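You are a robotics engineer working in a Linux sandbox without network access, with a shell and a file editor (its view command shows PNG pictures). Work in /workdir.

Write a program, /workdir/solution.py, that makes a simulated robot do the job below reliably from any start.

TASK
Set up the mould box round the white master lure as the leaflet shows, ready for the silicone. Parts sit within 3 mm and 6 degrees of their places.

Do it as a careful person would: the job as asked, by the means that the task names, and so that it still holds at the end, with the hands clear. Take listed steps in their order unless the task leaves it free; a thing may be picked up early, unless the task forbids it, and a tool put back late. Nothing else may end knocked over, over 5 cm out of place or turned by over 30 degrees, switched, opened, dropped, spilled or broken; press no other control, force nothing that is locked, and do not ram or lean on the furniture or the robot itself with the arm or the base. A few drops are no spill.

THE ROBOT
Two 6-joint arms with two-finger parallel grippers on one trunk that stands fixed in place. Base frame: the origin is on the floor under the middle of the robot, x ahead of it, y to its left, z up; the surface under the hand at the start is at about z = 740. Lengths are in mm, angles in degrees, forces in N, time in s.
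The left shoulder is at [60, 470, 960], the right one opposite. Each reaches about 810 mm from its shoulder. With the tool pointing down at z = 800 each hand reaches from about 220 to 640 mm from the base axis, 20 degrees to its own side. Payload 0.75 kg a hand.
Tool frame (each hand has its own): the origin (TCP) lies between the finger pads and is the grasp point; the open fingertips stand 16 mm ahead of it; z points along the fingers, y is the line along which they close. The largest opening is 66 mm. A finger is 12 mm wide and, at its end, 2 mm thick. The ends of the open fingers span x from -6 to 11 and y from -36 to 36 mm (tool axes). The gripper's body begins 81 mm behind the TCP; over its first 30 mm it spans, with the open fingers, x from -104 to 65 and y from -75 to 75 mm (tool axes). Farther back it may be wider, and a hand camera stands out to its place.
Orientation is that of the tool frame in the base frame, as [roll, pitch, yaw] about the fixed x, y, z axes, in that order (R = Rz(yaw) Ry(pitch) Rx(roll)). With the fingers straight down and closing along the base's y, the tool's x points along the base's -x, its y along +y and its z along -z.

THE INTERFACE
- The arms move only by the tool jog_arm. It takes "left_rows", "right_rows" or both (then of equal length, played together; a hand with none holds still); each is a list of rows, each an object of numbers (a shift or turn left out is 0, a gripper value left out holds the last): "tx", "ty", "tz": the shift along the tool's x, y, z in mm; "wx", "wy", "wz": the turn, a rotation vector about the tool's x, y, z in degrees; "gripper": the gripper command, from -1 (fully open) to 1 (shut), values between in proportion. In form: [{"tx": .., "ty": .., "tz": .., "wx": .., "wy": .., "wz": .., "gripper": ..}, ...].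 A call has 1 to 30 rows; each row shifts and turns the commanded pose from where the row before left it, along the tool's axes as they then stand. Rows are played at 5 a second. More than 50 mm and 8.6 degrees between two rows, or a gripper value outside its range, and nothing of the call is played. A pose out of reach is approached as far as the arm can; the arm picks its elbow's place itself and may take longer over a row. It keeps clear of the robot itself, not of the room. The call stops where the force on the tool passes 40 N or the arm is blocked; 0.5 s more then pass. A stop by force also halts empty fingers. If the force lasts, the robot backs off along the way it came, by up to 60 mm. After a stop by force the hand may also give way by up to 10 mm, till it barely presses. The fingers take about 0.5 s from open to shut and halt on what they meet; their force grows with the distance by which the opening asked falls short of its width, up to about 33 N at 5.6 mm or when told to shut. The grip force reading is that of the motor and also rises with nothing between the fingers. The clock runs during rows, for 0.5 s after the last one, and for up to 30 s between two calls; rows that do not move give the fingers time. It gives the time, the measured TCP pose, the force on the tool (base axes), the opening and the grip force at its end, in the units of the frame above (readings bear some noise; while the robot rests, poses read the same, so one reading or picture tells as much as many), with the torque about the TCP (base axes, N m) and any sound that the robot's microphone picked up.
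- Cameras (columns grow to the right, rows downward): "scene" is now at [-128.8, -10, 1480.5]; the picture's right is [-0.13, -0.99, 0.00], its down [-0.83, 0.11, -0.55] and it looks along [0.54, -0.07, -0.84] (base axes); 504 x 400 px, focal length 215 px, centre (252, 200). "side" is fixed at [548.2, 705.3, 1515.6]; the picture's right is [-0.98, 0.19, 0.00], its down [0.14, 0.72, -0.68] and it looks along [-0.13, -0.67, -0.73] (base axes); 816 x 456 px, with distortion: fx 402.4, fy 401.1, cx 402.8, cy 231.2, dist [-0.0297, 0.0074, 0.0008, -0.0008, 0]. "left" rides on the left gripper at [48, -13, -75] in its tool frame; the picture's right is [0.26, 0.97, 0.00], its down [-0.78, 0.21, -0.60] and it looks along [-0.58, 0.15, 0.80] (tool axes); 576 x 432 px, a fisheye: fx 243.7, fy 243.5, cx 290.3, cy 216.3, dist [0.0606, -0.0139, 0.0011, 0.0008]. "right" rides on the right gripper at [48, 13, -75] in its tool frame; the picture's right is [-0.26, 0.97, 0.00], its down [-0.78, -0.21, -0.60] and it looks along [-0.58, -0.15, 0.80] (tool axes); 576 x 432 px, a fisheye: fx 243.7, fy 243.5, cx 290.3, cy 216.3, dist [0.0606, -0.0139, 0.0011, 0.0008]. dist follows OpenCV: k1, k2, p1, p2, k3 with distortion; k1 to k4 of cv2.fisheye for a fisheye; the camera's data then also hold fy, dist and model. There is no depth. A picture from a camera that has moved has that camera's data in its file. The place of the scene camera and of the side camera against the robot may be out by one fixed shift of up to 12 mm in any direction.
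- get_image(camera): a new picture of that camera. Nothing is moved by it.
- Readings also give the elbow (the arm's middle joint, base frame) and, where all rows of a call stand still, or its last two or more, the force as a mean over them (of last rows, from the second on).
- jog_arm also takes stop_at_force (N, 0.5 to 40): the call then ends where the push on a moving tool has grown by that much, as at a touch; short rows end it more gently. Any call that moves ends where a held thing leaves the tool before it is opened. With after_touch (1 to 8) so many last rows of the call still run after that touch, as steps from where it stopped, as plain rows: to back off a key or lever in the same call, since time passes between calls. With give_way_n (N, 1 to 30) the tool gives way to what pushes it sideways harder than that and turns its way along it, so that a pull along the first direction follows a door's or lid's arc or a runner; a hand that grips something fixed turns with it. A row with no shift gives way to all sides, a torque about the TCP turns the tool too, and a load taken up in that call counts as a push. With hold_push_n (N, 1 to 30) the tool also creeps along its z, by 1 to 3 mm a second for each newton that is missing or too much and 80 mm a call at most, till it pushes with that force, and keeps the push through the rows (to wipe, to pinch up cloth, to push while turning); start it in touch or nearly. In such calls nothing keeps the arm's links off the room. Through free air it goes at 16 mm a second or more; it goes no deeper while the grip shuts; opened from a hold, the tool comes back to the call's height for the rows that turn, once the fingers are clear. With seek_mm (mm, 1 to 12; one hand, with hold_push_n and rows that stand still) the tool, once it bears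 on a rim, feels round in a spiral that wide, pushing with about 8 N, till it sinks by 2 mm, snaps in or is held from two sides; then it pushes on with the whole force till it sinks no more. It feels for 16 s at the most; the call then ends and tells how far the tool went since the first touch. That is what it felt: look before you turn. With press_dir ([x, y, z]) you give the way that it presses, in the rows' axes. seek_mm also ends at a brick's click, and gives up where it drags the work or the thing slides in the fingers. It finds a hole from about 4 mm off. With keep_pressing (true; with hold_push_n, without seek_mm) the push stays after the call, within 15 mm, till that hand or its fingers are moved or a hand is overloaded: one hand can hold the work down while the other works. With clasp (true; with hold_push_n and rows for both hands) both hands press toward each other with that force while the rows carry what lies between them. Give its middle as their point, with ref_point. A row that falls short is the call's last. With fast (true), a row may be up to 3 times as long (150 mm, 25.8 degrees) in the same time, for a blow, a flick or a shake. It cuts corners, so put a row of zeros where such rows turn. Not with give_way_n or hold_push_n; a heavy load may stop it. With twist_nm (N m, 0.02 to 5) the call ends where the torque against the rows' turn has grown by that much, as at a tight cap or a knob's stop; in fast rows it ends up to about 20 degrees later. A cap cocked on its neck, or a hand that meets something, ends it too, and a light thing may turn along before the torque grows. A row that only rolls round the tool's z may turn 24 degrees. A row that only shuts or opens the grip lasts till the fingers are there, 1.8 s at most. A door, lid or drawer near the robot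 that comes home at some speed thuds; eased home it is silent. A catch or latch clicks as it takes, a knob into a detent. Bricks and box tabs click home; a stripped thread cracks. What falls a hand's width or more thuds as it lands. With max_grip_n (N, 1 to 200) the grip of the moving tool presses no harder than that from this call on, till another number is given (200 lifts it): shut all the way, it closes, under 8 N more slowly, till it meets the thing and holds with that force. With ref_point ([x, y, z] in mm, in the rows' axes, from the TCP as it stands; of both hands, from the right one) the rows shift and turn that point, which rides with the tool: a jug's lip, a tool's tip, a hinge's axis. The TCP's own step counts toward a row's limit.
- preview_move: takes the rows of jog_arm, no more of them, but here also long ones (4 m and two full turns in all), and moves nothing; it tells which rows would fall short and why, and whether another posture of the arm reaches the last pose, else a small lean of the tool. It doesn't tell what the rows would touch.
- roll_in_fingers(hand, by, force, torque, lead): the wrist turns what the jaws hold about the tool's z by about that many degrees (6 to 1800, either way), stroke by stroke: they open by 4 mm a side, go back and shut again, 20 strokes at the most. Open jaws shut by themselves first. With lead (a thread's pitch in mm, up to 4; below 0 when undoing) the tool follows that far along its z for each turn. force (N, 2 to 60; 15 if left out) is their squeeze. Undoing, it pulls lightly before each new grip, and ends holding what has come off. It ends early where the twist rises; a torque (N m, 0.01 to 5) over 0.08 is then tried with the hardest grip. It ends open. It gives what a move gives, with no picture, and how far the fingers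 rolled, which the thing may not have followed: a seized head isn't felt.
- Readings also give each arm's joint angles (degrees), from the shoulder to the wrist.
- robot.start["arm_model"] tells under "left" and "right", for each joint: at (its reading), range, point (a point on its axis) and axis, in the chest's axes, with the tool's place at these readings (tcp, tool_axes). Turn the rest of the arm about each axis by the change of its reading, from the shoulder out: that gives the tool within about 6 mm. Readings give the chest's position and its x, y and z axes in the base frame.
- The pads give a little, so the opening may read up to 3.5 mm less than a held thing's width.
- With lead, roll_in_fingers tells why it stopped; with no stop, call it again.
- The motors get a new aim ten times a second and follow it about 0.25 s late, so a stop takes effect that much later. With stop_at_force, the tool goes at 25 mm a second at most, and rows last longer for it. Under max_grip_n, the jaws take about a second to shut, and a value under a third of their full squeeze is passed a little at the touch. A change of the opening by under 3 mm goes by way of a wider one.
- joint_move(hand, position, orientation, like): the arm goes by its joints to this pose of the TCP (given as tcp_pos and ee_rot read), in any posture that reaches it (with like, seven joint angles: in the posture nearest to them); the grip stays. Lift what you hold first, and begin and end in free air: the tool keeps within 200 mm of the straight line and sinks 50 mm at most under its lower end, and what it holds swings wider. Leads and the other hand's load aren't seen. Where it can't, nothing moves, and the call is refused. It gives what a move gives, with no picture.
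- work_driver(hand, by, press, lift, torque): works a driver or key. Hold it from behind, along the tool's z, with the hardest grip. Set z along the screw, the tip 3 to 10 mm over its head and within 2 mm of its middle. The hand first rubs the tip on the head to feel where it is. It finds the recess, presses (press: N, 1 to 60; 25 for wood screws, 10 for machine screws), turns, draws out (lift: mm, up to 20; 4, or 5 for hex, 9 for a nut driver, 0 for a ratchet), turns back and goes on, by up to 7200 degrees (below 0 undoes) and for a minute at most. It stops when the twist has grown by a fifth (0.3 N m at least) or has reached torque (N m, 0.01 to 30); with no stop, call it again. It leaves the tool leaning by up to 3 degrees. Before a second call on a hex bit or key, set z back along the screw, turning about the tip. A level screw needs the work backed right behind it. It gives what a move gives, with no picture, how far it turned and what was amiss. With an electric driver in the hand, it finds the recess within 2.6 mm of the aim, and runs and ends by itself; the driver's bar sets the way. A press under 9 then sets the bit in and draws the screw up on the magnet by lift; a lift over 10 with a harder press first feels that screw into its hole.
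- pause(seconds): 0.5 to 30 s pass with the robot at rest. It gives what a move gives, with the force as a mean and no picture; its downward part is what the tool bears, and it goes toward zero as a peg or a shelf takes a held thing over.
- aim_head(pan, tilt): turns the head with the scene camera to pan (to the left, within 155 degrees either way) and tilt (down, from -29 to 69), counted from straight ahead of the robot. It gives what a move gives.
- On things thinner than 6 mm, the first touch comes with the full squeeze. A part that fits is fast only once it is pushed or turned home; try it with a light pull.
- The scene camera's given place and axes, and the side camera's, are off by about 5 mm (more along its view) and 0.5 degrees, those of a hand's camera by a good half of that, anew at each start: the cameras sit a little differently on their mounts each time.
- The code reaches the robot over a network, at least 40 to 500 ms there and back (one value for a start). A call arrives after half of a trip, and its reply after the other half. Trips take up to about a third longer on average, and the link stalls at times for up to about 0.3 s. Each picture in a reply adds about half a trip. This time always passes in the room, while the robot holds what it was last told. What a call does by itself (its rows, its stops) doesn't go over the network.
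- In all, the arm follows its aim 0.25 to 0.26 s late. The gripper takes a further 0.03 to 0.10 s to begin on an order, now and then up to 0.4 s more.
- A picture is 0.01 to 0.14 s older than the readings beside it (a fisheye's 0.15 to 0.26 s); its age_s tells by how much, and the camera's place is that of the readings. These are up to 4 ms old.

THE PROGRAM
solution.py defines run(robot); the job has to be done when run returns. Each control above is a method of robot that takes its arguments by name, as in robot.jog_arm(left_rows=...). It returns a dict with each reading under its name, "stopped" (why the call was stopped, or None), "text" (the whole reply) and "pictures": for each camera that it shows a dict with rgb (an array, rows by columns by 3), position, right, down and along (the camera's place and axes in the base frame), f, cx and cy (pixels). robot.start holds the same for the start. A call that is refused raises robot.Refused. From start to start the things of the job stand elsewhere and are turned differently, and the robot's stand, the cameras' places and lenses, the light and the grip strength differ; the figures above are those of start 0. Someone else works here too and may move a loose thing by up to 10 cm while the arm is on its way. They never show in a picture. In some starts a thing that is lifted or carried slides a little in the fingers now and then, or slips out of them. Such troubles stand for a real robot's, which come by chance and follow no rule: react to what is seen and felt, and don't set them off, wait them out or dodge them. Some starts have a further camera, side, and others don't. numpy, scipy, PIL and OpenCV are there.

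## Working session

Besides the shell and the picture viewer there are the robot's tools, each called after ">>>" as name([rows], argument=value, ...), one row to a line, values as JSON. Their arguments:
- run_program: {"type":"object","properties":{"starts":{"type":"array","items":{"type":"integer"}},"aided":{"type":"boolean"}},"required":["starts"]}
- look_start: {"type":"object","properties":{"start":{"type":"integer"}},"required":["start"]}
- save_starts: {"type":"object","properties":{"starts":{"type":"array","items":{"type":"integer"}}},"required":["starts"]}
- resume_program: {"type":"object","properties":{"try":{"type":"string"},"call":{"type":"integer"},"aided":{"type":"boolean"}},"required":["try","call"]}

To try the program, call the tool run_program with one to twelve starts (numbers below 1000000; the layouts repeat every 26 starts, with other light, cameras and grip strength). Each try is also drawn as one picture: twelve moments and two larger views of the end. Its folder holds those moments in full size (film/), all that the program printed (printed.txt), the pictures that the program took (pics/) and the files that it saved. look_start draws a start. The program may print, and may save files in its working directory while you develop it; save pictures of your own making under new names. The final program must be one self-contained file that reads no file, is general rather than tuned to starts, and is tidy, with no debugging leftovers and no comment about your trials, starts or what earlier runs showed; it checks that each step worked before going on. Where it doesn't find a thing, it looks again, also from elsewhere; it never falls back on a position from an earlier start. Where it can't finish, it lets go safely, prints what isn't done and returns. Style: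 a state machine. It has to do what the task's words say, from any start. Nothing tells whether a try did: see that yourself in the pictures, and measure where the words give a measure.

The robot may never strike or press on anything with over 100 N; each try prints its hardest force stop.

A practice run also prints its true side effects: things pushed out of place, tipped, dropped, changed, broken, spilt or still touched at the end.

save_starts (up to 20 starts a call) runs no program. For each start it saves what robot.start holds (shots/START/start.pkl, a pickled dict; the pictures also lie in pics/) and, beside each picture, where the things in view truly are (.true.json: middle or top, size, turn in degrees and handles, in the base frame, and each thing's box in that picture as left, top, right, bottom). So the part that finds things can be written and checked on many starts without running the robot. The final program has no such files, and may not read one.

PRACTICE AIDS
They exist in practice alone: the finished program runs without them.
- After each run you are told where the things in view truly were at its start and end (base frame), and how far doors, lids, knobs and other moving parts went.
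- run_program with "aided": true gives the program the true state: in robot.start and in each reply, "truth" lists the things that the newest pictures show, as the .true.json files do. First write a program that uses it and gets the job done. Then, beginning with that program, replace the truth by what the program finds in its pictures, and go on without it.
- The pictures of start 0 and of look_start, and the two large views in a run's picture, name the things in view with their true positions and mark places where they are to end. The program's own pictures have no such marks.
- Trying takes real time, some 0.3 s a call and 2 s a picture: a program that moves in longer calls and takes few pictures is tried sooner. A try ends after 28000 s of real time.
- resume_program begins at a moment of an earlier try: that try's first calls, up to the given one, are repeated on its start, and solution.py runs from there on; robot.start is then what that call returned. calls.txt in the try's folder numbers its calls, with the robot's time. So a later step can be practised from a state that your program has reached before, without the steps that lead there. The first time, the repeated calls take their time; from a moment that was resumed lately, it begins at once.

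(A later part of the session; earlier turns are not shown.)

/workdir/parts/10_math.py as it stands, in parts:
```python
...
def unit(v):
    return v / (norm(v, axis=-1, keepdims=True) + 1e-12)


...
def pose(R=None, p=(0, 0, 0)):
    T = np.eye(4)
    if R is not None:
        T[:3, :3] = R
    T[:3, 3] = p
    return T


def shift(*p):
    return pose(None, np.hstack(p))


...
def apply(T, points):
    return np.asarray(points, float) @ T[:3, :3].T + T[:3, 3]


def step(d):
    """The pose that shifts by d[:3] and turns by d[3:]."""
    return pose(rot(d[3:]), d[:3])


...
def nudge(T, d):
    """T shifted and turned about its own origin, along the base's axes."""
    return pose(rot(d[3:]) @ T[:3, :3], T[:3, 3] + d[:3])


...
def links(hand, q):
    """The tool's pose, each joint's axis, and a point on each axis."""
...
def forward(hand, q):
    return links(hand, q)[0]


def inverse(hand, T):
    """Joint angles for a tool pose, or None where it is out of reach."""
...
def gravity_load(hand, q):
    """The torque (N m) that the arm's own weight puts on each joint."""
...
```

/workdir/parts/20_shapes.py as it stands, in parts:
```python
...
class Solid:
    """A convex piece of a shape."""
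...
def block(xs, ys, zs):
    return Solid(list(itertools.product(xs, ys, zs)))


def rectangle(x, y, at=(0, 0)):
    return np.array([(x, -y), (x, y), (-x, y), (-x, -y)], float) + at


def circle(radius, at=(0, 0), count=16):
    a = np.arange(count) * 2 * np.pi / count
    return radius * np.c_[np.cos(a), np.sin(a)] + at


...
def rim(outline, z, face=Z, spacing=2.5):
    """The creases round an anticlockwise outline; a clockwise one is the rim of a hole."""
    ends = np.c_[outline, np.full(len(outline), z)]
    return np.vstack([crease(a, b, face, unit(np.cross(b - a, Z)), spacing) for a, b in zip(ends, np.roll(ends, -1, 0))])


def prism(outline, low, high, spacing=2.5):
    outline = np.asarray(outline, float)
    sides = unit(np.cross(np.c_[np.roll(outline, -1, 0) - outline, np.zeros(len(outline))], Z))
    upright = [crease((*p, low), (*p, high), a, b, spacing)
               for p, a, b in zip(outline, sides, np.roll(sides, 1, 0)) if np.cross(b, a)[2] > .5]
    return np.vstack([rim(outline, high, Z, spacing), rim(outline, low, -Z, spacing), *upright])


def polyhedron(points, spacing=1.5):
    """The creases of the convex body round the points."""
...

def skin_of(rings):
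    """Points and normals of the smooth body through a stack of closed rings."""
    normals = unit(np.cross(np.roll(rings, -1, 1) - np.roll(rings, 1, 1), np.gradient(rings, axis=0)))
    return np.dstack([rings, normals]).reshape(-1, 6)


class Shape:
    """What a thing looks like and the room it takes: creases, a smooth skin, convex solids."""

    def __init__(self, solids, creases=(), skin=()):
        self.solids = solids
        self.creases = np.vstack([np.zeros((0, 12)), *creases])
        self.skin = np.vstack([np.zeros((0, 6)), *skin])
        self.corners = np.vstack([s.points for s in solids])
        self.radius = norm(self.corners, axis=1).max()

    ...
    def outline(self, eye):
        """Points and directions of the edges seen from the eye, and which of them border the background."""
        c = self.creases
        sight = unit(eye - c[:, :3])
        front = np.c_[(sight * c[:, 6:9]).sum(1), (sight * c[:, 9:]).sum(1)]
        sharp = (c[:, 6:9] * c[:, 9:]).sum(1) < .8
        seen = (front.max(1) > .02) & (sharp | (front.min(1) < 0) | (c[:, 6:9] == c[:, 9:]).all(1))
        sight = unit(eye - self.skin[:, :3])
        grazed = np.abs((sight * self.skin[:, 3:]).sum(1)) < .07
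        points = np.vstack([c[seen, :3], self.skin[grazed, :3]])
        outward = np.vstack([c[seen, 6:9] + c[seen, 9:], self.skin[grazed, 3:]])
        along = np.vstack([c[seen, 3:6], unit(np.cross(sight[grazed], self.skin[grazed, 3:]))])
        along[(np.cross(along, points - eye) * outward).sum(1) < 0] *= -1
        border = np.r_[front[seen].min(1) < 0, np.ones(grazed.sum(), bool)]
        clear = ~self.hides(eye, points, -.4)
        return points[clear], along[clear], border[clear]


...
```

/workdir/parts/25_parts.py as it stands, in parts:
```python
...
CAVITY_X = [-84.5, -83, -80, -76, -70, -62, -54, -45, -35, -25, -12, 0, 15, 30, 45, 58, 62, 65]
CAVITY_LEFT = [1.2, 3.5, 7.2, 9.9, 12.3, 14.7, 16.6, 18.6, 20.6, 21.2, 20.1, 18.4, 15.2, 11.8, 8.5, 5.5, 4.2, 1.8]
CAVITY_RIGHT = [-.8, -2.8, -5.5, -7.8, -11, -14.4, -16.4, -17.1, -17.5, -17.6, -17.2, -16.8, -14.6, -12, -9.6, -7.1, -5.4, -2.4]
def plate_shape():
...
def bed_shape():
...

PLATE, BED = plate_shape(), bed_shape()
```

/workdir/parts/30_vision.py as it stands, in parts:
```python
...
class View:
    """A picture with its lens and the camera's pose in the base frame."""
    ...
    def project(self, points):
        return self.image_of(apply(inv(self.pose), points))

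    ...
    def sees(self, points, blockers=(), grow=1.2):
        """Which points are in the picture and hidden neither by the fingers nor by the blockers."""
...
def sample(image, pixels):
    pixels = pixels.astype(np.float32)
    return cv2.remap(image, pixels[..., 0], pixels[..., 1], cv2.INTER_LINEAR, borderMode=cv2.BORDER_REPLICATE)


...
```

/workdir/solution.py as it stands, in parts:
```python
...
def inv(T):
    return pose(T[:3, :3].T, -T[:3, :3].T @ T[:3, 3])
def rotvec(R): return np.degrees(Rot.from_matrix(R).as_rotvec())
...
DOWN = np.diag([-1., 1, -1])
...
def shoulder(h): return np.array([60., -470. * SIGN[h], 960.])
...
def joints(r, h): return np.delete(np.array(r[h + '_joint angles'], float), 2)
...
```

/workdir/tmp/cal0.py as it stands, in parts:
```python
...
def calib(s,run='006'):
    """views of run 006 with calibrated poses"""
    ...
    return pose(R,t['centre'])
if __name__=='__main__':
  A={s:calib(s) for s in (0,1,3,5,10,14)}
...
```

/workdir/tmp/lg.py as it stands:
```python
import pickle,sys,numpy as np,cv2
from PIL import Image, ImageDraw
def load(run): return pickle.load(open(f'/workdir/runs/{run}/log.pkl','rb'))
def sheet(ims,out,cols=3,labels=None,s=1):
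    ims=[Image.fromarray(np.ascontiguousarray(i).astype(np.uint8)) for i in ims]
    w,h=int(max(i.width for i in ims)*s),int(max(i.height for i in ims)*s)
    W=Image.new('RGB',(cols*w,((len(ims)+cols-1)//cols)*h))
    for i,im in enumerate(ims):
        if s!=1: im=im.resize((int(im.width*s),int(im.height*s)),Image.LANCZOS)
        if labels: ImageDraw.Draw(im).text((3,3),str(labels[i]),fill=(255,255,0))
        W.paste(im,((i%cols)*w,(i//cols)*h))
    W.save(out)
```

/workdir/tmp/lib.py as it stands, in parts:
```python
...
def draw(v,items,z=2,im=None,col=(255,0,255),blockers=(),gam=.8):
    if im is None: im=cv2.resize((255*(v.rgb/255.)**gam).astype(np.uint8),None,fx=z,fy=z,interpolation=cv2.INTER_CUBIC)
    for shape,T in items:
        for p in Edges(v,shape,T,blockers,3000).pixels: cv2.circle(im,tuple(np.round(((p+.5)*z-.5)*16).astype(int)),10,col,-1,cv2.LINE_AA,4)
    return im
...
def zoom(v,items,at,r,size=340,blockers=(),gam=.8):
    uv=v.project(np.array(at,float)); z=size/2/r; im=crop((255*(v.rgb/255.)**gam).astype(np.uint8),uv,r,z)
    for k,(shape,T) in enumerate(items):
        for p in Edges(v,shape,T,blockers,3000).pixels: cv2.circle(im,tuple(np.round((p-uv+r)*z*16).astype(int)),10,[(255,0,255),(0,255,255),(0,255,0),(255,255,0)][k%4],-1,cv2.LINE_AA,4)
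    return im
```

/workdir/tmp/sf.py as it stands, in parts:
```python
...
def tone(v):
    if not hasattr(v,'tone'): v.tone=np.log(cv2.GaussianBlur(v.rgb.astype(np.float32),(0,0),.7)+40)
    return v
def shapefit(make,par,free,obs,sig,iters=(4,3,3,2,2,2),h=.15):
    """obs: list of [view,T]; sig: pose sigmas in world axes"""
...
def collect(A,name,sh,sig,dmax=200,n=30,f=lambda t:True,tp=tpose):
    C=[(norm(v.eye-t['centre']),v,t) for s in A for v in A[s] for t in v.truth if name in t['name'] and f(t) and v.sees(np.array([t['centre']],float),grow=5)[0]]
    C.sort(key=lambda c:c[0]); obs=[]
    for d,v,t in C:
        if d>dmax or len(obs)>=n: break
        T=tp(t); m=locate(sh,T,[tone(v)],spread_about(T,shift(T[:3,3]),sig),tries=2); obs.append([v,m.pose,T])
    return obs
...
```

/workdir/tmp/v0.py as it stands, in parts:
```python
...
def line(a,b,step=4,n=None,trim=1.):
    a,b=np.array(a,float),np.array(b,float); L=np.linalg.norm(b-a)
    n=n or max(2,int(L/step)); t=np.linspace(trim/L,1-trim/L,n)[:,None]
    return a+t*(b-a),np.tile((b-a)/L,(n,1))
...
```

View /workdir/tmp/a.png

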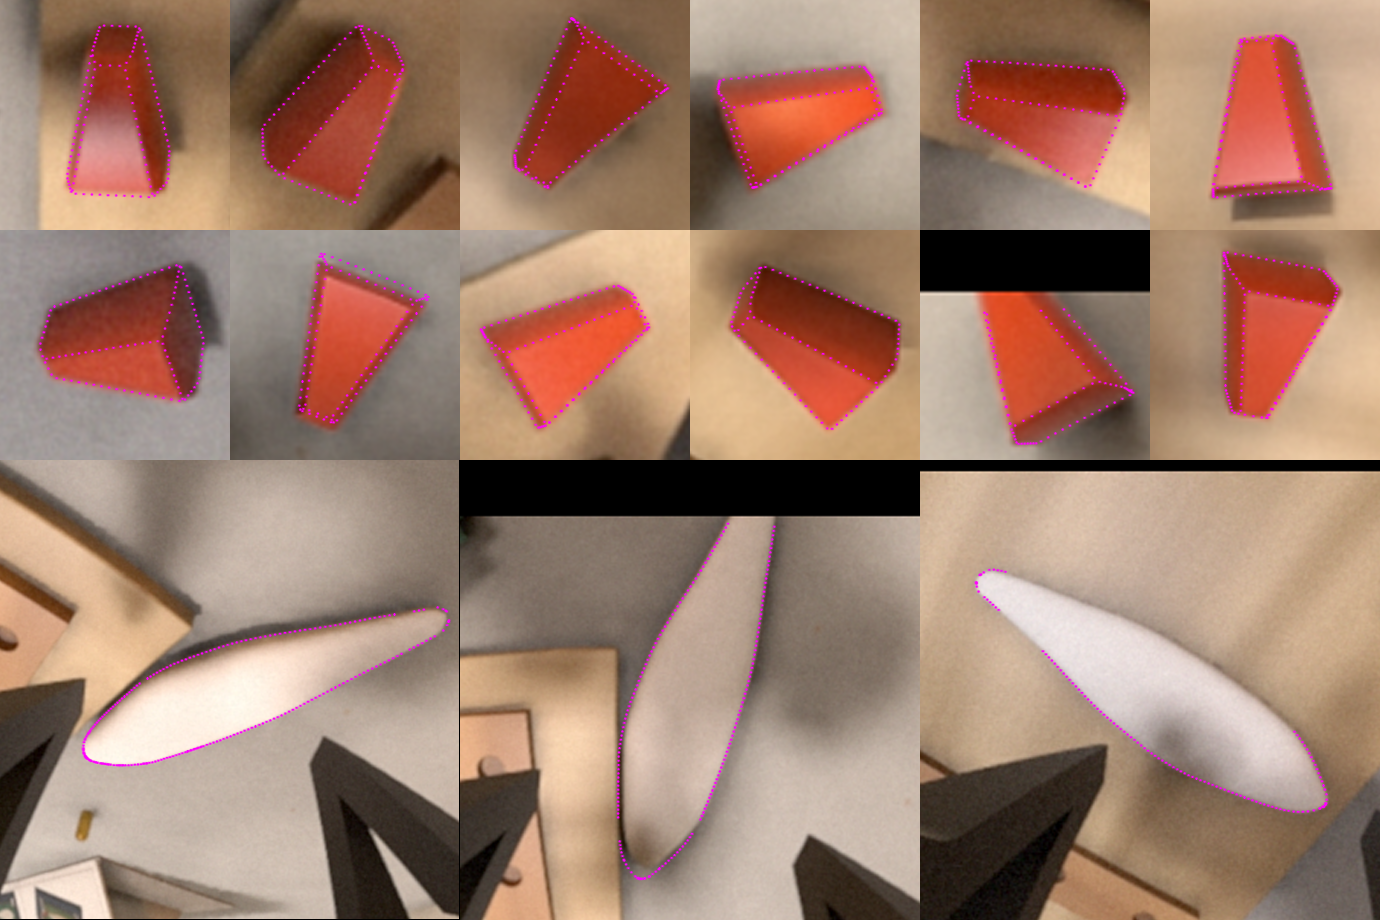

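```bash
cd /workdir/tmp; cat > or1.py <<'E'
from cal0 import *
def ortho(v,x0,x1,y0,y1,z,res=1,T=np.eye(4)):
    Yg,Xg=np.meshgrid(np.arange(y1,y0,-1/res),np.arange(x1,x0,-1/res)); P=apply(T,np.stack([Xg,Yg,0*Xg+z],-1)); uv=v.project(P)
    ok=v.sees(P[::4,::4].reshape(-1,3),grow=2).reshape(P[::4,::4].shape[:2]); ok=cv2.resize(ok.astype(np.uint8),P.shape[1::-1],interpolation=0)
    return sample(v.rgb,uv),ok*(v.eye[2]-z)/norm(P-v.eye,axis=-1)**3
if __name__=='__main__':
  A={s:calib(s,'005') for s in (1,2,3,4,5,10,11,14,16,18,20,22)}
  for s in A:
    for v in A[s]: del v.tone
  pickle.dump(A,open('views5.pkl','wb')); ims=[]
  for s in (2,22):
    O=[ortho(v,200,860,-720,680,749) for v in A[s] if v.tag=='survey']; k=np.argmax([w for _,w in O],0); im=np.take_along_axis(np.array([i for i,_ in O]),k[None,...,None],0)[0].copy()
    for y in range(-700,680,100): cv2.line(im,(680-y,0),(680-y,660),(0,0,255),1); cv2.putText(im,str(y),(682-y,10),0,.4,(0,0,255))
    for x in range(200,860,100): cv2.line(im,(0,860-x),(1400,860-x),(0,0,255),1); cv2.putText(im,str(x),(0,858-x),0,.4,(0,0,255))
    ims.append(im); print({t['name']:(t['centre'],t['size'],t['yaw']) for v in A[s] for t in v.truth if 'board' in t['name'] or 'long' in t['name'] or 'leaf' in t['name']})
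  sheet(ims,'a.png',1)
E
python3 or1.py
```

```text
{'long mould wall': ([524.0, -362.0, 777.0], [194.0, 5.0, 50.0], -92.0)}
{'long mould wall': ([611.0, -410.0, 777.0], [194.0, 5.0, 50.0], -87.0)}
```

View /workdir/tmp/a.png

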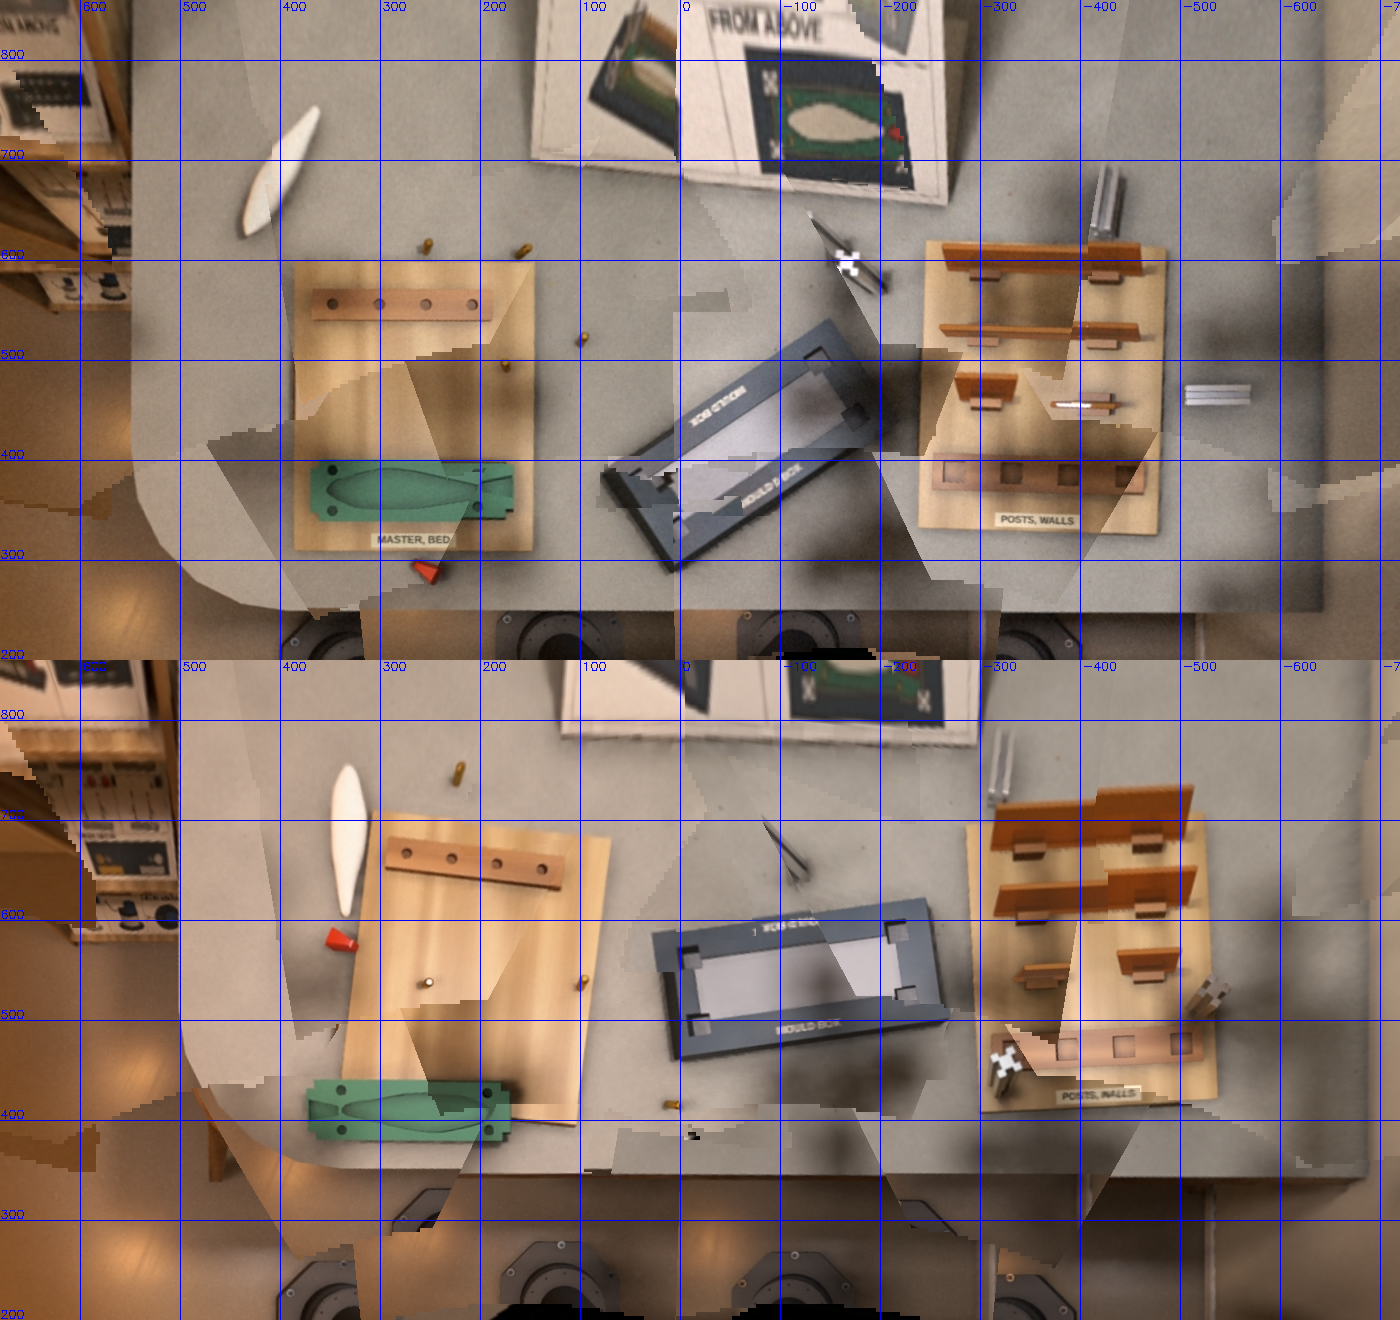

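```bash
cd /workdir; python3 - <<'E'
p='parts/20_shapes.py'; s=open(p).read()
a=s.index("def skin_of"); b=s.index("class Shape:")
s=s[:a]+'''def skin_of(rings):
    """Pairs of neighbouring points, each with its normal, on the smooth body through a stack of closed rings."""
    normals = unit(np.cross(np.roll(rings, -1, 1) - np.roll(rings, 1, 1), np.gradient(rings, axis=0)))
    grid = np.dstack([rings, normals])
    return np.vstack([np.dstack([grid, np.roll(grid, 1, 1)]).reshape(-1, 12),
                      np.dstack([grid[1:, ::4], grid[:-1, ::4]]).reshape(-1, 12)])


'''+s[b:]
s=s.replace("np.zeros((0, 6)), *skin","np.zeros((0, 12)), *skin")
a=s.index("        sight = unit(eye - self.skin"); b=s.index("        along[(np.cross")
s=s[:a]+'''        a, b = (((eye - self.skin[:, i:i + 3]) * self.skin[:, i + 3:i + 6]).sum(1) for i in (0, 6))
        grazed = a * b < 0
        share = (a[grazed] / (a - b)[grazed])[:, None]
        contour = self.skin[grazed, :6] * (1 - share) + self.skin[grazed, 6:] * share
        points = np.vstack([c[seen, :3], contour[:, :3]])
        outward = np.vstack([c[seen, 6:9] + c[seen, 9:], contour[:, 3:]])
        along = np.vstack([c[seen, 3:6], unit(np.cross(eye - contour[:, :3], contour[:, 3:]))])
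'''+s[b:]
open(p,'w').write(s)
E
cd tmp; cat > sf2.py <<'E'
from sf import *
def post(p):
    a,g,c,h=p['a'],p['g'],p['c'],p['h']
    q=[(a,-a),(a,-g),(c,-g),(c,g),(a,g)]; o=[apply(pose(rz(90*k)),(x,y,0))[:2] for k in range(4) for x,y in q]
    return Shape([block((-c,c),(-c,c),(-h,h))]+[block((s*g,s*a),(t*g,t*a),(-h,h)) for s in(1,-1) for t in(1,-1)],[prism(o,-h,h,2)])
def wall(p):
    L,t,h,c,e=p['L'],p['t'],p['h'],p['c'],p['e']
    P=np.array([(s*x,u*y,w*z) for s in(1,-1) for u in(1,-1) for w in(1,-1) for x,y,z in((L-c,t,h),(L,e,h))])
    return Shape([Solid(P)],[polyhedron(P,2)])
def peg(p):
    r,h,c,t=p['r'],p['h'],p['c'],p['t']; ring=lambda r,z:np.c_[circle(r,count=24),np.full(24,z)]
    return Shape([Solid(np.vstack([ring(r,-h),ring(r,h-c),ring(t,h)]))],[rim(circle(r,count=24),-h,-Z),rim(circle(t,count=16),h)],[skin_of(np.array([ring(r,z) for z in np.linspace(-h+.5,h-c,14)]+[ring(r+(t-r)*k,h-c+c*k) for k in(.1,.5,.9)]))])
def box(x,y,z,sp=4): return block(x,y,z),prism(rectangle((x[1]-x[0])/2,(y[1]-y[0])/2,(np.mean(x),np.mean(y))),z[0],z[1],sp)
def rack(p):
    B=[box((-p['a'],p['a']),(-p['b'],p['b']),(-9,0)),box((p['sx']-p['sw'],p['sx']+p['sw']),(-p['sl'],p['sl']),(0,p['sh']))]
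    for x,y in ((p['x0'],p['y0']),(p['x0']+65,p['y1']),(p['x0']+130,p['y1'])):
        for s in(1,-1):
            B+=[box((x-p['o'],x-p['i']),(s*y-p['l'],s*y+p['l']),(0,p['bh']),3),box((x+p['i'],x+p['o']),(s*y-p['l'],s*y+p['l']),(0,p['bh']),3)]
    W=[box((p['x0']+k-2.5,p['x0']+k+2.5),(y-l,y+l),(3,53))[0] for k,y,l in((0,55,26),(0,-55,26),(65,0,97),(130,0,97))]
    return Shape([b[0] for b in B]+W,[b[1] for b in B])
if __name__=='__main__':
    A=pickle.load(open('views5.pkl','rb')); sig=(2,2,1.5,.3,.3,1)
    p=dict(a=10,g=3.5,c=5,h=31); obs=collect(A,'post',post(p),sig,n=40,f=lambda t:t['tilt']<3); p=shapefit(post,p,['g','c','a'],obs,sig)
    ims=[zoom(v,[(post(p),T)],T[:3,3],35*244/norm(v.eye-T[:3,3]),230) for v,T,_ in obs[:6]]
    p=dict(L=26,t=2.5,h=25,c=2,e=1.2); obs=collect(A,'short',wall(p),sig,n=30); p=shapefit(wall,p,['t','c','e','L'],obs,sig)
    ims+=[zoom(v,[(wall(p),T)][:k%2],T[:3,3],45*244/norm(v.eye-T[:3,3]),230) for k,(v,T,_) in enumerate(obs[:6])]
    p=dict(r=4.5,h=10.5,c=2,t=2.7); B=pickle.load(open('views6.pkl','rb')); obs=collect(B,'peg',peg(p),sig,n=40,f=lambda t:t['tilt']<3); p=shapefit(peg,p,['r','c','t'],obs,sig)
    ims+=[zoom(v,[(peg(p),T)],T[:3,3],16*244/norm(v.eye-T[:3,3]),230) for v,T,_ in obs[:6]]
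    p=dict(a=145,b=120,sx=-85,sw=20,sl=105,sh=5,x0=-17,y0=55,y1=60,o=10,i=3,l=15,bh=10); obs=[]
    for s in A:
        T={tuple(t['centre']):t for v in A[s] for t in v.truth if 'long' in t['name']}; c=np.mean(list(T),0); R=rz(list(T.values())[0]['yaw']+90); T=pose(R,(*c[:2],749))@shift(-80.5,0,0)
        for v in A[s]:
            if v.arm=='right' and v.opening>60 and norm(v.eye-T[:3,3])<300: obs.append([tone(v),T,T])
    obs=obs[::3]; p=shapefit(rack,p,list(p),obs,(1.5,1.5,1,.2,.2,.4),iters=(6,4,3,2,2))
    print(np.array([gap(o[2],o[1]) for o in obs]).mean(0),np.array([gap(o[2],o[1]) for o in obs]).std(0))
    im=[draw(v,[(rack(p),T)],1.2)[:460,:690] for v,T,_ in obs[4:9:4]]; ims+=[i[a*230:a*230+230,b*230:b*230+230] for a in(0,1) for i in im for b in range(3)]
    sheet(ims,'a.png',6)
E
time python3 sf2.py
```

```text
{'a': 9.71, 'g': 3.26, 'c': 5.3, 'h': 31} 0.73 [0.02 0.04 0.02]
{'L': 26.19, 't': 2.16, 'h': 25, 'c': 1.3, 'e': 1.26} 0.78 [0.02 0.13 0.06 0.07]
{'r': 4.02, 'h': 10.5, 'c': 2.08, 't': 2.62} 0.86 [0.02 0.23 0.04]
{'a': 144.62, 'b': 119.48, 'sx': -84.93, 'sw': 21.26, 'sl': 104.97, 'sh': 6.9, 'x0': -14.95, 'y0': 55.1, 'y1': 60.12, 'o': 10.91, 'i': 2.87, 'l': 14.85, 'bh': 12.26} 0.78 [0.1  0.06 0.12 0.1  0.14 0.21 0.09 0.08 0.05 0.04 0.05 0.04 0.08]
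[-1.5  -0.07  0.02  0.01 -0.04  0.13] [1.64 0.9  0.72 0.1  0.15 0.34]
real	0m21.369s
user	0m24.512s
sys	0m0.588s
```

View /workdir/tmp/a.png

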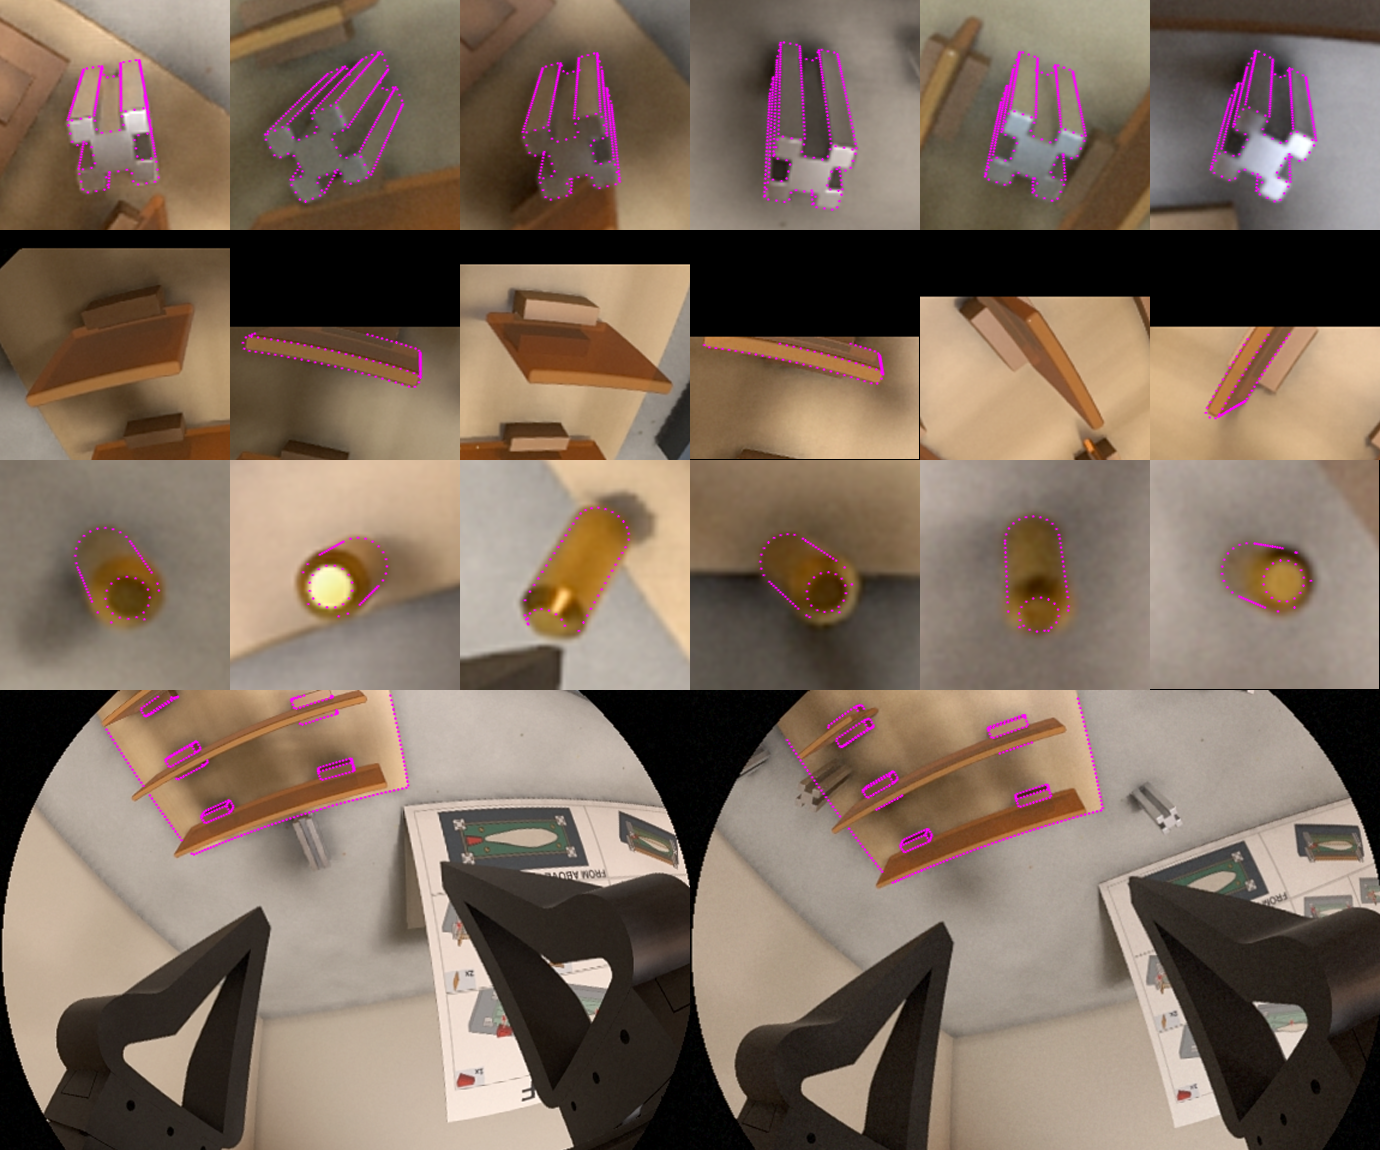

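```bash
cd /workdir
python3 - <<'E'
p='/workdir/parts/25_parts.py'; s=open(p).read()
a=s.index("PLATE, BED = ")
s=s[:a]+'''def lure_shape():
    x = np.r_[-83.9, -83.5, np.arange(-82.5, 64, 2), 64.4, 64.9]
    left, right = (np.interp(x, CAVITY_X, side) for side in (CAVITY_LEFT, CAVITY_RIGHT))
    half, a = np.maximum((left - right) / 2 - .9, .4)[:, None], np.arange(24) * np.pi / 12
    rings = np.stack([x[:, None] + 0 * a, (left + right)[:, None] / 2 + half * np.cos(a), .54 * half * np.sin(a)], -1)
    rings -= LURE_AT
    return Shape([Solid(rings[i:j:4, ::3].reshape(-1, 3) * (1, .92, .92)) for i, j in ((1, 46), (45, 78))],
                 skin=[skin_of(rings)])


def wedge_shape():
    points = np.array([(x, side * y, z - 9.5) for side in (1, -1) for x, y, z in (
        (-14, 3.8, 0), (14, 10, 0), (-14, 3.7, 10), (14, 10, 11), (-12.9, 2.5, 13.9), (12.3, 7.8, 18.6))])
    return Shape([Solid(points)], [polyhedron(points)])


def peg_shape():
    def ring(radius, z):
        return np.c_[circle(radius), np.full(16, z)]
    shoulder_rim = rim(circle(4.5), 8.5)
    shoulder_rim[:, 6:9] = unit(shoulder_rim[:, 9:] + .7 * Z)
    return Shape([Solid(np.vstack([ring(4, -10.5), ring(4.5, 8.5), ring(2.6, 10.5)]))],
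                 [rim(circle(4), -10.5, -Z), shoulder_rim, rim(circle(2.6), 10.5)],
                 [skin_of(np.array([ring(4 + .5 * k, -10 + 18 * k) for k in np.linspace(0, 1, 13)]))])


def post_shape():
    side = [(9.85, -9.85), (9.85, -3.2), (5.4, -3.2), (5.4, 3.2), (9.85, 3.2)]
    outline = [(rz(90 * k) @ (x, y, 0))[:2] for k in range(4) for x, y in side]
    bars = [block((s * 3.2, s * 9.85), (t * 3.2, t * 9.85), (-31, 31)) for s in (1, -1) for t in (1, -1)]
    return Shape([block((-5.4, 5.4), (-5.4, 5.4), (-31, 31))] + bars, [prism(outline, -31, 31, 2)])


def wall_shape(half):
    points = np.array([(s * x, t * y, z) for s in (1, -1) for t in (1, -1) for z in (25, -25)
                       for x, y in ((half - 1.3, 2.3), (half, 1.3))])
    return Shape([Solid(points)], [polyhedron(points, 2.5)])


def board_shape(fittings):
    """A wooden board, its top at z = 0, with blocks (x, y, half length, half width, height) on it."""
    boxes = [((0, 0, 145, 120), -9, 0)] + [(f[:4], 0, f[4]) for f in fittings]
    return Shape([block((x - a, x + a), (y - b, y + b), (low, high)) for (x, y, a, b), low, high in boxes],
                 [prism(rectangle(a, b, (x, y)), low, high, 4) for (x, y, a, b), low, high in boxes])


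LURE_AT = np.array([-9.5, 1.7, 0])
PLATE, BED = plate_shape(), bed_shape()
LURE, WEDGE, PEG, POST = lure_shape(), wedge_shape(), peg_shape(), post_shape()
LONG_WALL, SHORT_WALL = wall_shape(97), wall_shape(26)
PARTS_BOARD = board_shape([(100, 0, 15, 90, 7)])
WALLS_BOARD = board_shape([(-85, 0, 21, 105, 7)] + [(x + side * 7, end * y, 4, 15, 12) for side in (1, -1) for end in (1, -1)
                                                    for x, y in ((-15, 55), (50, 60), (115, 60))])


'''
open(p,'w').write(s)
E
cat > parts/50_arm.py <<'E'
# ---------------------------------------------------------------- one arm

ROW_KEYS = ('tx', 'ty', 'tz', 'wx', 'wy', 'wz')
FRICTION = np.array([.15, 1.05, .4, .12, .2, .14])
FULLY_OPEN = 66.


class Setback(Exception):
    """A step did not go as it should."""


def grip_command(opening):
    return float(np.clip(1 - 2 * opening / FULLY_OPEN, -1, 1))


def tool_jacobian(hand, q, point):
    """How a point riding on the tool (mm) and the tool's turn (degrees) follow the joints."""
    _, axes, points = links(hand, q)
    return np.vstack([np.radians(np.cross(axes, point - points)).T, axes.T])


class Arm:
    """An arm with its calibration, its hand camera and the allowance for its joints' friction."""

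    def __init__(self, robot, hand):
        self.robot, self.hand = robot, hand
        self.errors = np.zeros(15)
        self.read(robot.start)
        self.aim, self.sag, self.sense = self.joints.copy(), np.zeros(6), np.zeros(6)
        self.told_mount = inv(forward(hand, self.joints)) @ View(robot.start['pictures'][hand]).pose
        self.mount = self.told_mount.copy()
        self.part, self.hold = None, None

    def read(self, reply):
        """Joint angles that agree best with both the joint and the pose readings."""
        hand = self.hand
        q = np.delete(np.array(reply[hand + '_joint angles'], float), 2)
        T, told = forward(hand, q), Rotation.from_euler('xyz', reply[hand + '_ee_rot'], degrees=True).as_matrix()
        miss = np.r_[reply[hand + '_tcp_pos'] - T[:3, 3], rotvec(told @ T[:3, :3].T)]
        J = tool_jacobian(hand, q, T[:3, 3])
        self.joints = q + np.linalg.solve(J.T @ J + np.eye(6), J.T @ miss)
        self.opening, self.reply = reply[hand + '_opening'], reply

    def ends(self, errors):
        """The errors of the shoulder's place and of the tool's, as poses before and after the joints."""
        base = shift(shoulder(self.hand))
        return base @ step(errors[6:12]) @ inv(base), shift(errors[12:])

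    def tool_at(self, q, errors=None):
        errors = self.errors if errors is None else errors
        before, after = self.ends(errors)
        return before @ forward(self.hand, q + errors[:6]) @ after

    def joints_for(self, T):
        before, after = self.ends(self.errors)
        q = inverse(self.hand, inv(before) @ T @ inv(after))
        return None if q is None else q - self.errors[:6]

    @property
    def tool(self):
        return self.tool_at(self.joints)

    def look(self):
        view = View(self.robot.get_image(camera=self.hand)['pictures'][self.hand])
        q = inverse(self.hand, view.pose @ inv(self.told_mount))
        view.arm, view.opening = self, self.opening
        view.joints = self.joints if q is None or np.abs(q - self.joints).max() > 3 else q
        return self.place_view(view)

    def place_view(self, view):
        view.mount, view.pose = self.mount, self.tool_at(view.joints) @ self.mount
        return view

    def play(self, aims, opening=None, **options):
        """Leads the joints' aims through the list; returns False if the robot broke the move off."""
        rows, q = [], self.aim
        for goal in aims:
            for count in itertools.count(1):
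                tools = [forward(self.hand, q + (goal - q) * i / count) for i in range(count + 1)]
                steps = np.array([gap(a, b) for a, b in zip(tools, tools[1:])])
                if max(norm(steps[:, :3], axis=1).max() / 40, norm(steps[:, 3:], axis=1).max() / 8,
                       np.abs(goal - q).max() / count / 9) < 1:
                    break
            rows += [dict(zip(ROW_KEYS, s.round(6).tolist())) for s in steps]
            q = goal
        if opening is not None:
            rows[0]['gripper'] = grip_command(opening)
        for first in range(0, len(rows), 30):
            reply = self.robot.jog_arm(**{self.hand + '_rows': rows[first:first + 30]}, **options)
            self.read(reply)
            if reply['stopped'] or 'short by' in reply['text']:
                self.aim, self.sag, self.sense = self.joints.copy(), np.zeros(6), np.zeros(6)
                return False
        self.aim = q
        return True

    def lag(self, q, sense):
        """How far the joints come to rest from their aims after moving in the given senses."""
        load = gravity_load(self.hand, q)[1] - 5.5
        return self.sag + np.array([0, .3 + .17 * load, .1, 0, 0, 0]) - sense * (FRICTION + np.eye(6)[1] * .09 * load)

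    def follow(self, waypoints, rest=0, learn=.6, **options):
        """Takes the joints themselves through the waypoints, aiming past each by its friction."""
        start, q, sense, aims = self.joints, self.joints, self.sense, []
        for goal in waypoints:
            turned = np.where(np.abs(goal - q) > .03, np.sign(goal - q), sense)
            if np.abs((turned - sense) * FRICTION).max() > .5:
                aims.append(q - self.lag(q, turned * .85))
            aims.append(goal - self.lag(goal, turned))
            q, sense = goal, turned
        done = self.play(aims + aims[-1:] * rest, **options)
        if done:
            self.sense = sense
            self.sag = self.sag + learn * np.clip(self.joints - q, -.8, .8)
        return done


E
cat > src/exp6.py <<'E'
import pickle
def run(robot):
    A={h:Arm(robot,h) for h in HANDS}; log=[]; rng=np.random.default_rng(1)
    h='right' if robot.start['left_tcp_pos'][0]*10%2<1 else 'left'; a=A[h]; s=HANDS[h]
    def m(p,az,tilt): return pose(rz(az*s)@ry(-tilt)@DOWN,(p[0],-s*p[1],p[2]))
    pt=np.array([4,0,40.])
    def err(T): return np.r_[apply(a.tool,pt)-apply(T,pt),rotvec(a.tool[:3,:3]@T[:3,:3].T)]
    try:
      for p,az,tl in(((400,250,880),10,0),((560,200,880),35,20)):
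        B=m(p,az,tl)
        for mode in 'ABCD':
          for rep in range(3):
            a.follow([a.joints_for(shift(0,0,40)@B)],rest=1); a.follow([a.joints_for(B)],rest=1); log.append((mode,'arrive',0,err(B)))
            T=B
            for kind,d in(('side',np.r_[rng.normal(size=2)*2,0,rng.normal(size=3)*.5]),('down',np.r_[0,0,-4,0,0,0.])):
                T=nudge(T,d)
                for it in range(4):
                    q=a.joints_for(T)
                    if mode=='A': a.play([a.aim+(q-a.joints)*(1 if it==0 else .8)])
                    if mode=='B': a.follow([q])
                    if mode=='C': a.follow([q],learn=.3,rest=2)
                    if mode=='D': g=a.aim+(q-a.joints)*(1 if it==0 else .6); a.play([a.aim+(g-a.aim)*k/4 for k in(1,2,3,4,4)])
                    log.append((mode,kind,it,err(T)))
    finally: pickle.dump(log,open('log.pkl','wb'))
E
cat parts/[0-8]*.py src/exp6.py > solution.py; cat > tmp/e6.py <<'E'
from lib import *
L=[x for d in glob.glob('/workdir/runs/%s_*'%sys.argv[1]) for x in pickle.load(open(d+'/log.pkl','rb'))]
print('arrive',np.sqrt(np.mean([x[3]**2 for x in L if x[1]=='arrive'],0)))
for m in sorted({x[0] for x in L}):
  for k in('side','down'):
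    E=np.array([[x[3] for x in L if x[:3]==(m,k,i)] for i in range(4)]); print(m,k,'xy med',np.median(norm(E[...,:2],axis=2),1),'p90',np.percentile(norm(E[...,:2],axis=2),90,1),'z rms',np.sqrt((E[...,2]**2).mean(1)),'rot',np.sqrt((E[-1,:,3:]**2).mean(0)))
E
```

```text
(no output)
```

>>> run_program(starts=[0,3], aided=true)

```text
start 0: the program ran to its end; ended at 293 s after 240 calls; force stops 0; side effects: none; picture: runs/008_start0/film.png
truly, at the start (base frame, mm): mould plate middle [434.0, -88.0, 751.0], turned 149.0 degrees; parting bed middle [428.0, 194.0, 757.0], turned -38.0 degrees; master lure middle [657.0, 262.0, 749.0], turned -94.0 degrees; sprue wedge middle [520.0, 436.0, 750.0], turned -47.0 degrees; brass key peg middle [624.0, 387.0, 750.0], turned 13.0 degrees; brass key peg middle [286.0, 145.0, 750.0], turned -148.0 degrees; brass key peg middle [427.0, 386.0, 759.0], turned -154.0 degrees; brass key peg middle [612.0, -20.0, 750.0], turned 73.0 degrees; grooved corner post middle [275.0, -436.0, 771.0], turned -167.0 degrees; grooved corner post middle [651.0, -303.0, 750.0], turned -153.0 degrees; grooved corner post middle [329.0, -302.0, 780.0], turned -87.0 degrees; grooved corner post middle [659.0, -342.0, 771.0], turned 110.0 degrees; long mould wall middle [579.0, -389.0, 777.0], turned -83.0 degrees; long mould wall middle [515.0, -397.0, 777.0], turned -83.0 degrees; short mould wall middle [443.0, -351.0, 777.0], turned -83.0 degrees; short mould wall middle [457.0, -460.0, 777.0], turned -83.0 degrees
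truly, at the end (base frame, mm): mould plate middle [434.0, -88.0, 751.0], turned 149.0 degrees; parting bed middle [428.0, 194.0, 757.0], turned -38.0 degrees; master lure middle [657.0, 262.0, 749.0], turned -94.0 degrees; sprue wedge middle [520.0, 436.0, 750.0], turned -47.0 degrees; brass key peg middle [624.0, 387.0, 750.0], turned 13.0 degrees; brass key peg middle [286.0, 145.0, 750.0], turned -148.0 degrees; brass key peg middle [427.0, 386.0, 759.0], turned -154.0 degrees; brass key peg middle [612.0, -20.0, 750.0], turned 73.0 degrees; grooved corner post middle [275.0, -436.0, 771.0], turned -167.0 degrees; grooved corner post middle [651.0, -303.0, 750.0], turned -153.0 degrees; grooved corner post middle [329.0, -302.0, 780.0], turned -87.0 degrees; grooved corner post middle [659.0, -342.0, 771.0], turned 110.0 degrees; long mould wall middle [579.0, -389.0, 777.0], turned -83.0 degrees; long mould wall middle [515.0, -397.0, 777.0], turned -83.0 degrees; short mould wall middle [443.0, -351.0, 777.0], turned -83.0 degrees; short mould wall middle [457.0, -460.0, 777.0], turned -83.0 degrees

start 3: the program ran to its end; ended at 293 s after 240 calls; force stops 0; side effects: none; picture: runs/008_start3/film.png
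truly, at the start (base frame, mm): mould plate middle [483.0, -45.0, 751.0], turned 72.0 degrees; parting bed middle [464.0, 433.0, 755.0], turned -152.0 degrees; master lure middle [631.0, 392.0, 749.0], turned 72.0 degrees; sprue wedge middle [529.0, 187.0, 759.0], turned 2.0 degrees; brass key peg middle [324.0, 112.0, 750.0], turned -67.0 degrees; brass key peg middle [265.0, 139.0, 750.0], turned 141.0 degrees; brass key peg middle [315.0, 378.0, 759.0], turned 106.0 degrees; brass key peg middle [643.0, 238.0, 750.0], turned -102.0 degrees; grooved corner post middle [642.0, -354.0, 750.0], turned 88.0 degrees; grooved corner post middle [335.0, -70.0, 771.0], turned 155.0 degrees; grooved corner post middle [432.0, -211.0, 750.0], turned -10.0 degrees; grooved corner post middle [281.0, -210.0, 771.0], turned 151.0 degrees; long mould wall middle [580.0, -367.0, 777.0], turned -91.0 degrees; long mould wall middle [515.0, -366.0, 777.0], turned -91.0 degrees; short mould wall middle [451.0, -310.0, 777.0], turned -91.0 degrees; short mould wall middle [449.0, -420.0, 777.0], turned -91.0 degrees
truly, at the end (base frame, mm): mould plate middle [483.0, -45.0, 751.0], turned 72.0 degrees; parting bed middle [464.0, 433.0, 755.0], turned -152.0 degrees; master lure middle [631.0, 392.0, 749.0], turned 72.0 degrees; sprue wedge middle [529.0, 187.0, 759.0], turned 2.0 degrees; brass key peg middle [324.0, 112.0, 750.0], turned -67.0 degrees; brass key peg middle [265.0, 139.0, 750.0], turned 141.0 degrees; brass key peg middle [315.0, 378.0, 759.0], turned 106.0 degrees; brass key peg middle [643.0, 238.0, 750.0], turned -102.0 degrees; grooved corner post middle [642.0, -354.0, 750.0], turned 88.0 degrees; grooved corner post middle [335.0, -70.0, 771.0], turned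 155.0 degrees; grooved corner post middle [432.0, -211.0, 750.0], turned -10.0 degrees; grooved corner post middle [281.0, -210.0, 771.0], turned 151.0 degrees; long mould wall middle [580.0, -367.0, 777.0], turned -91.0 degrees; long mould wall middle [515.0, -366.0, 777.0], turned -91.0 degrees; short mould wall middle [451.0, -310.0, 777.0], turned -91.0 degrees; short mould wall middle [449.0, -420.0, 777.0], turned -91.0 degrees
```

```bash
cd /workdir/tmp; python3 e6.py 008
```

```text
arrive [0.82 0.73 0.91 0.15 0.16 0.17]
A side xy med [1.32 1.53 1.55 1.33] p90 [2.51 2.66 2.66 2.5 ] z rms [2.74 3.24 3.54 3.79] rot [0.24 0.34 0.11]
A down xy med [1.19 2.04 1.43 0.92] p90 [3.33 2.82 1.68 1.24] z rms [2.52 1.97 1.18 1.34] rot [0.17 0.17 0.09]
B side xy med [0.84 0.69 0.61 0.77] p90 [1.32 1.37 1.01 1.44] z rms [1.02 1.36 0.97 1.56] rot [0.19 0.22 0.17]
B down xy med [0.87 0.86 0.89 0.6 ] p90 [1.32 1.72 1.18 1.19] z rms [1.15 0.68 1.17 0.94] rot [0.11 0.18 0.06]
C side xy med [0.77 0.7  0.77 0.64] p90 [1.01 1.42 1.88 1.71] z rms [0.97 1.11 1.08 1.23] rot [0.14 0.22 0.19]
C down xy med [0.83 0.65 0.88 0.67] p90 [1.24 0.88 1.36 0.95] z rms [0.85 1.   1.33 1.04] rot [0.19 0.2  0.14]
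D side xy med [2.54 1.32 1.6  1.79] p90 [3.23 2.67 2.92 2.81] z rms [4.38 4.28 4.02 3.81] rot [0.28 0.46 0.14]
D down xy med [1.14 0.94 0.98 0.92] p90 [2.63 2.34 1.36 1.52] z rms [1.63 0.99 1.02 1.21] rot [0.11 0.18 0.12]
```

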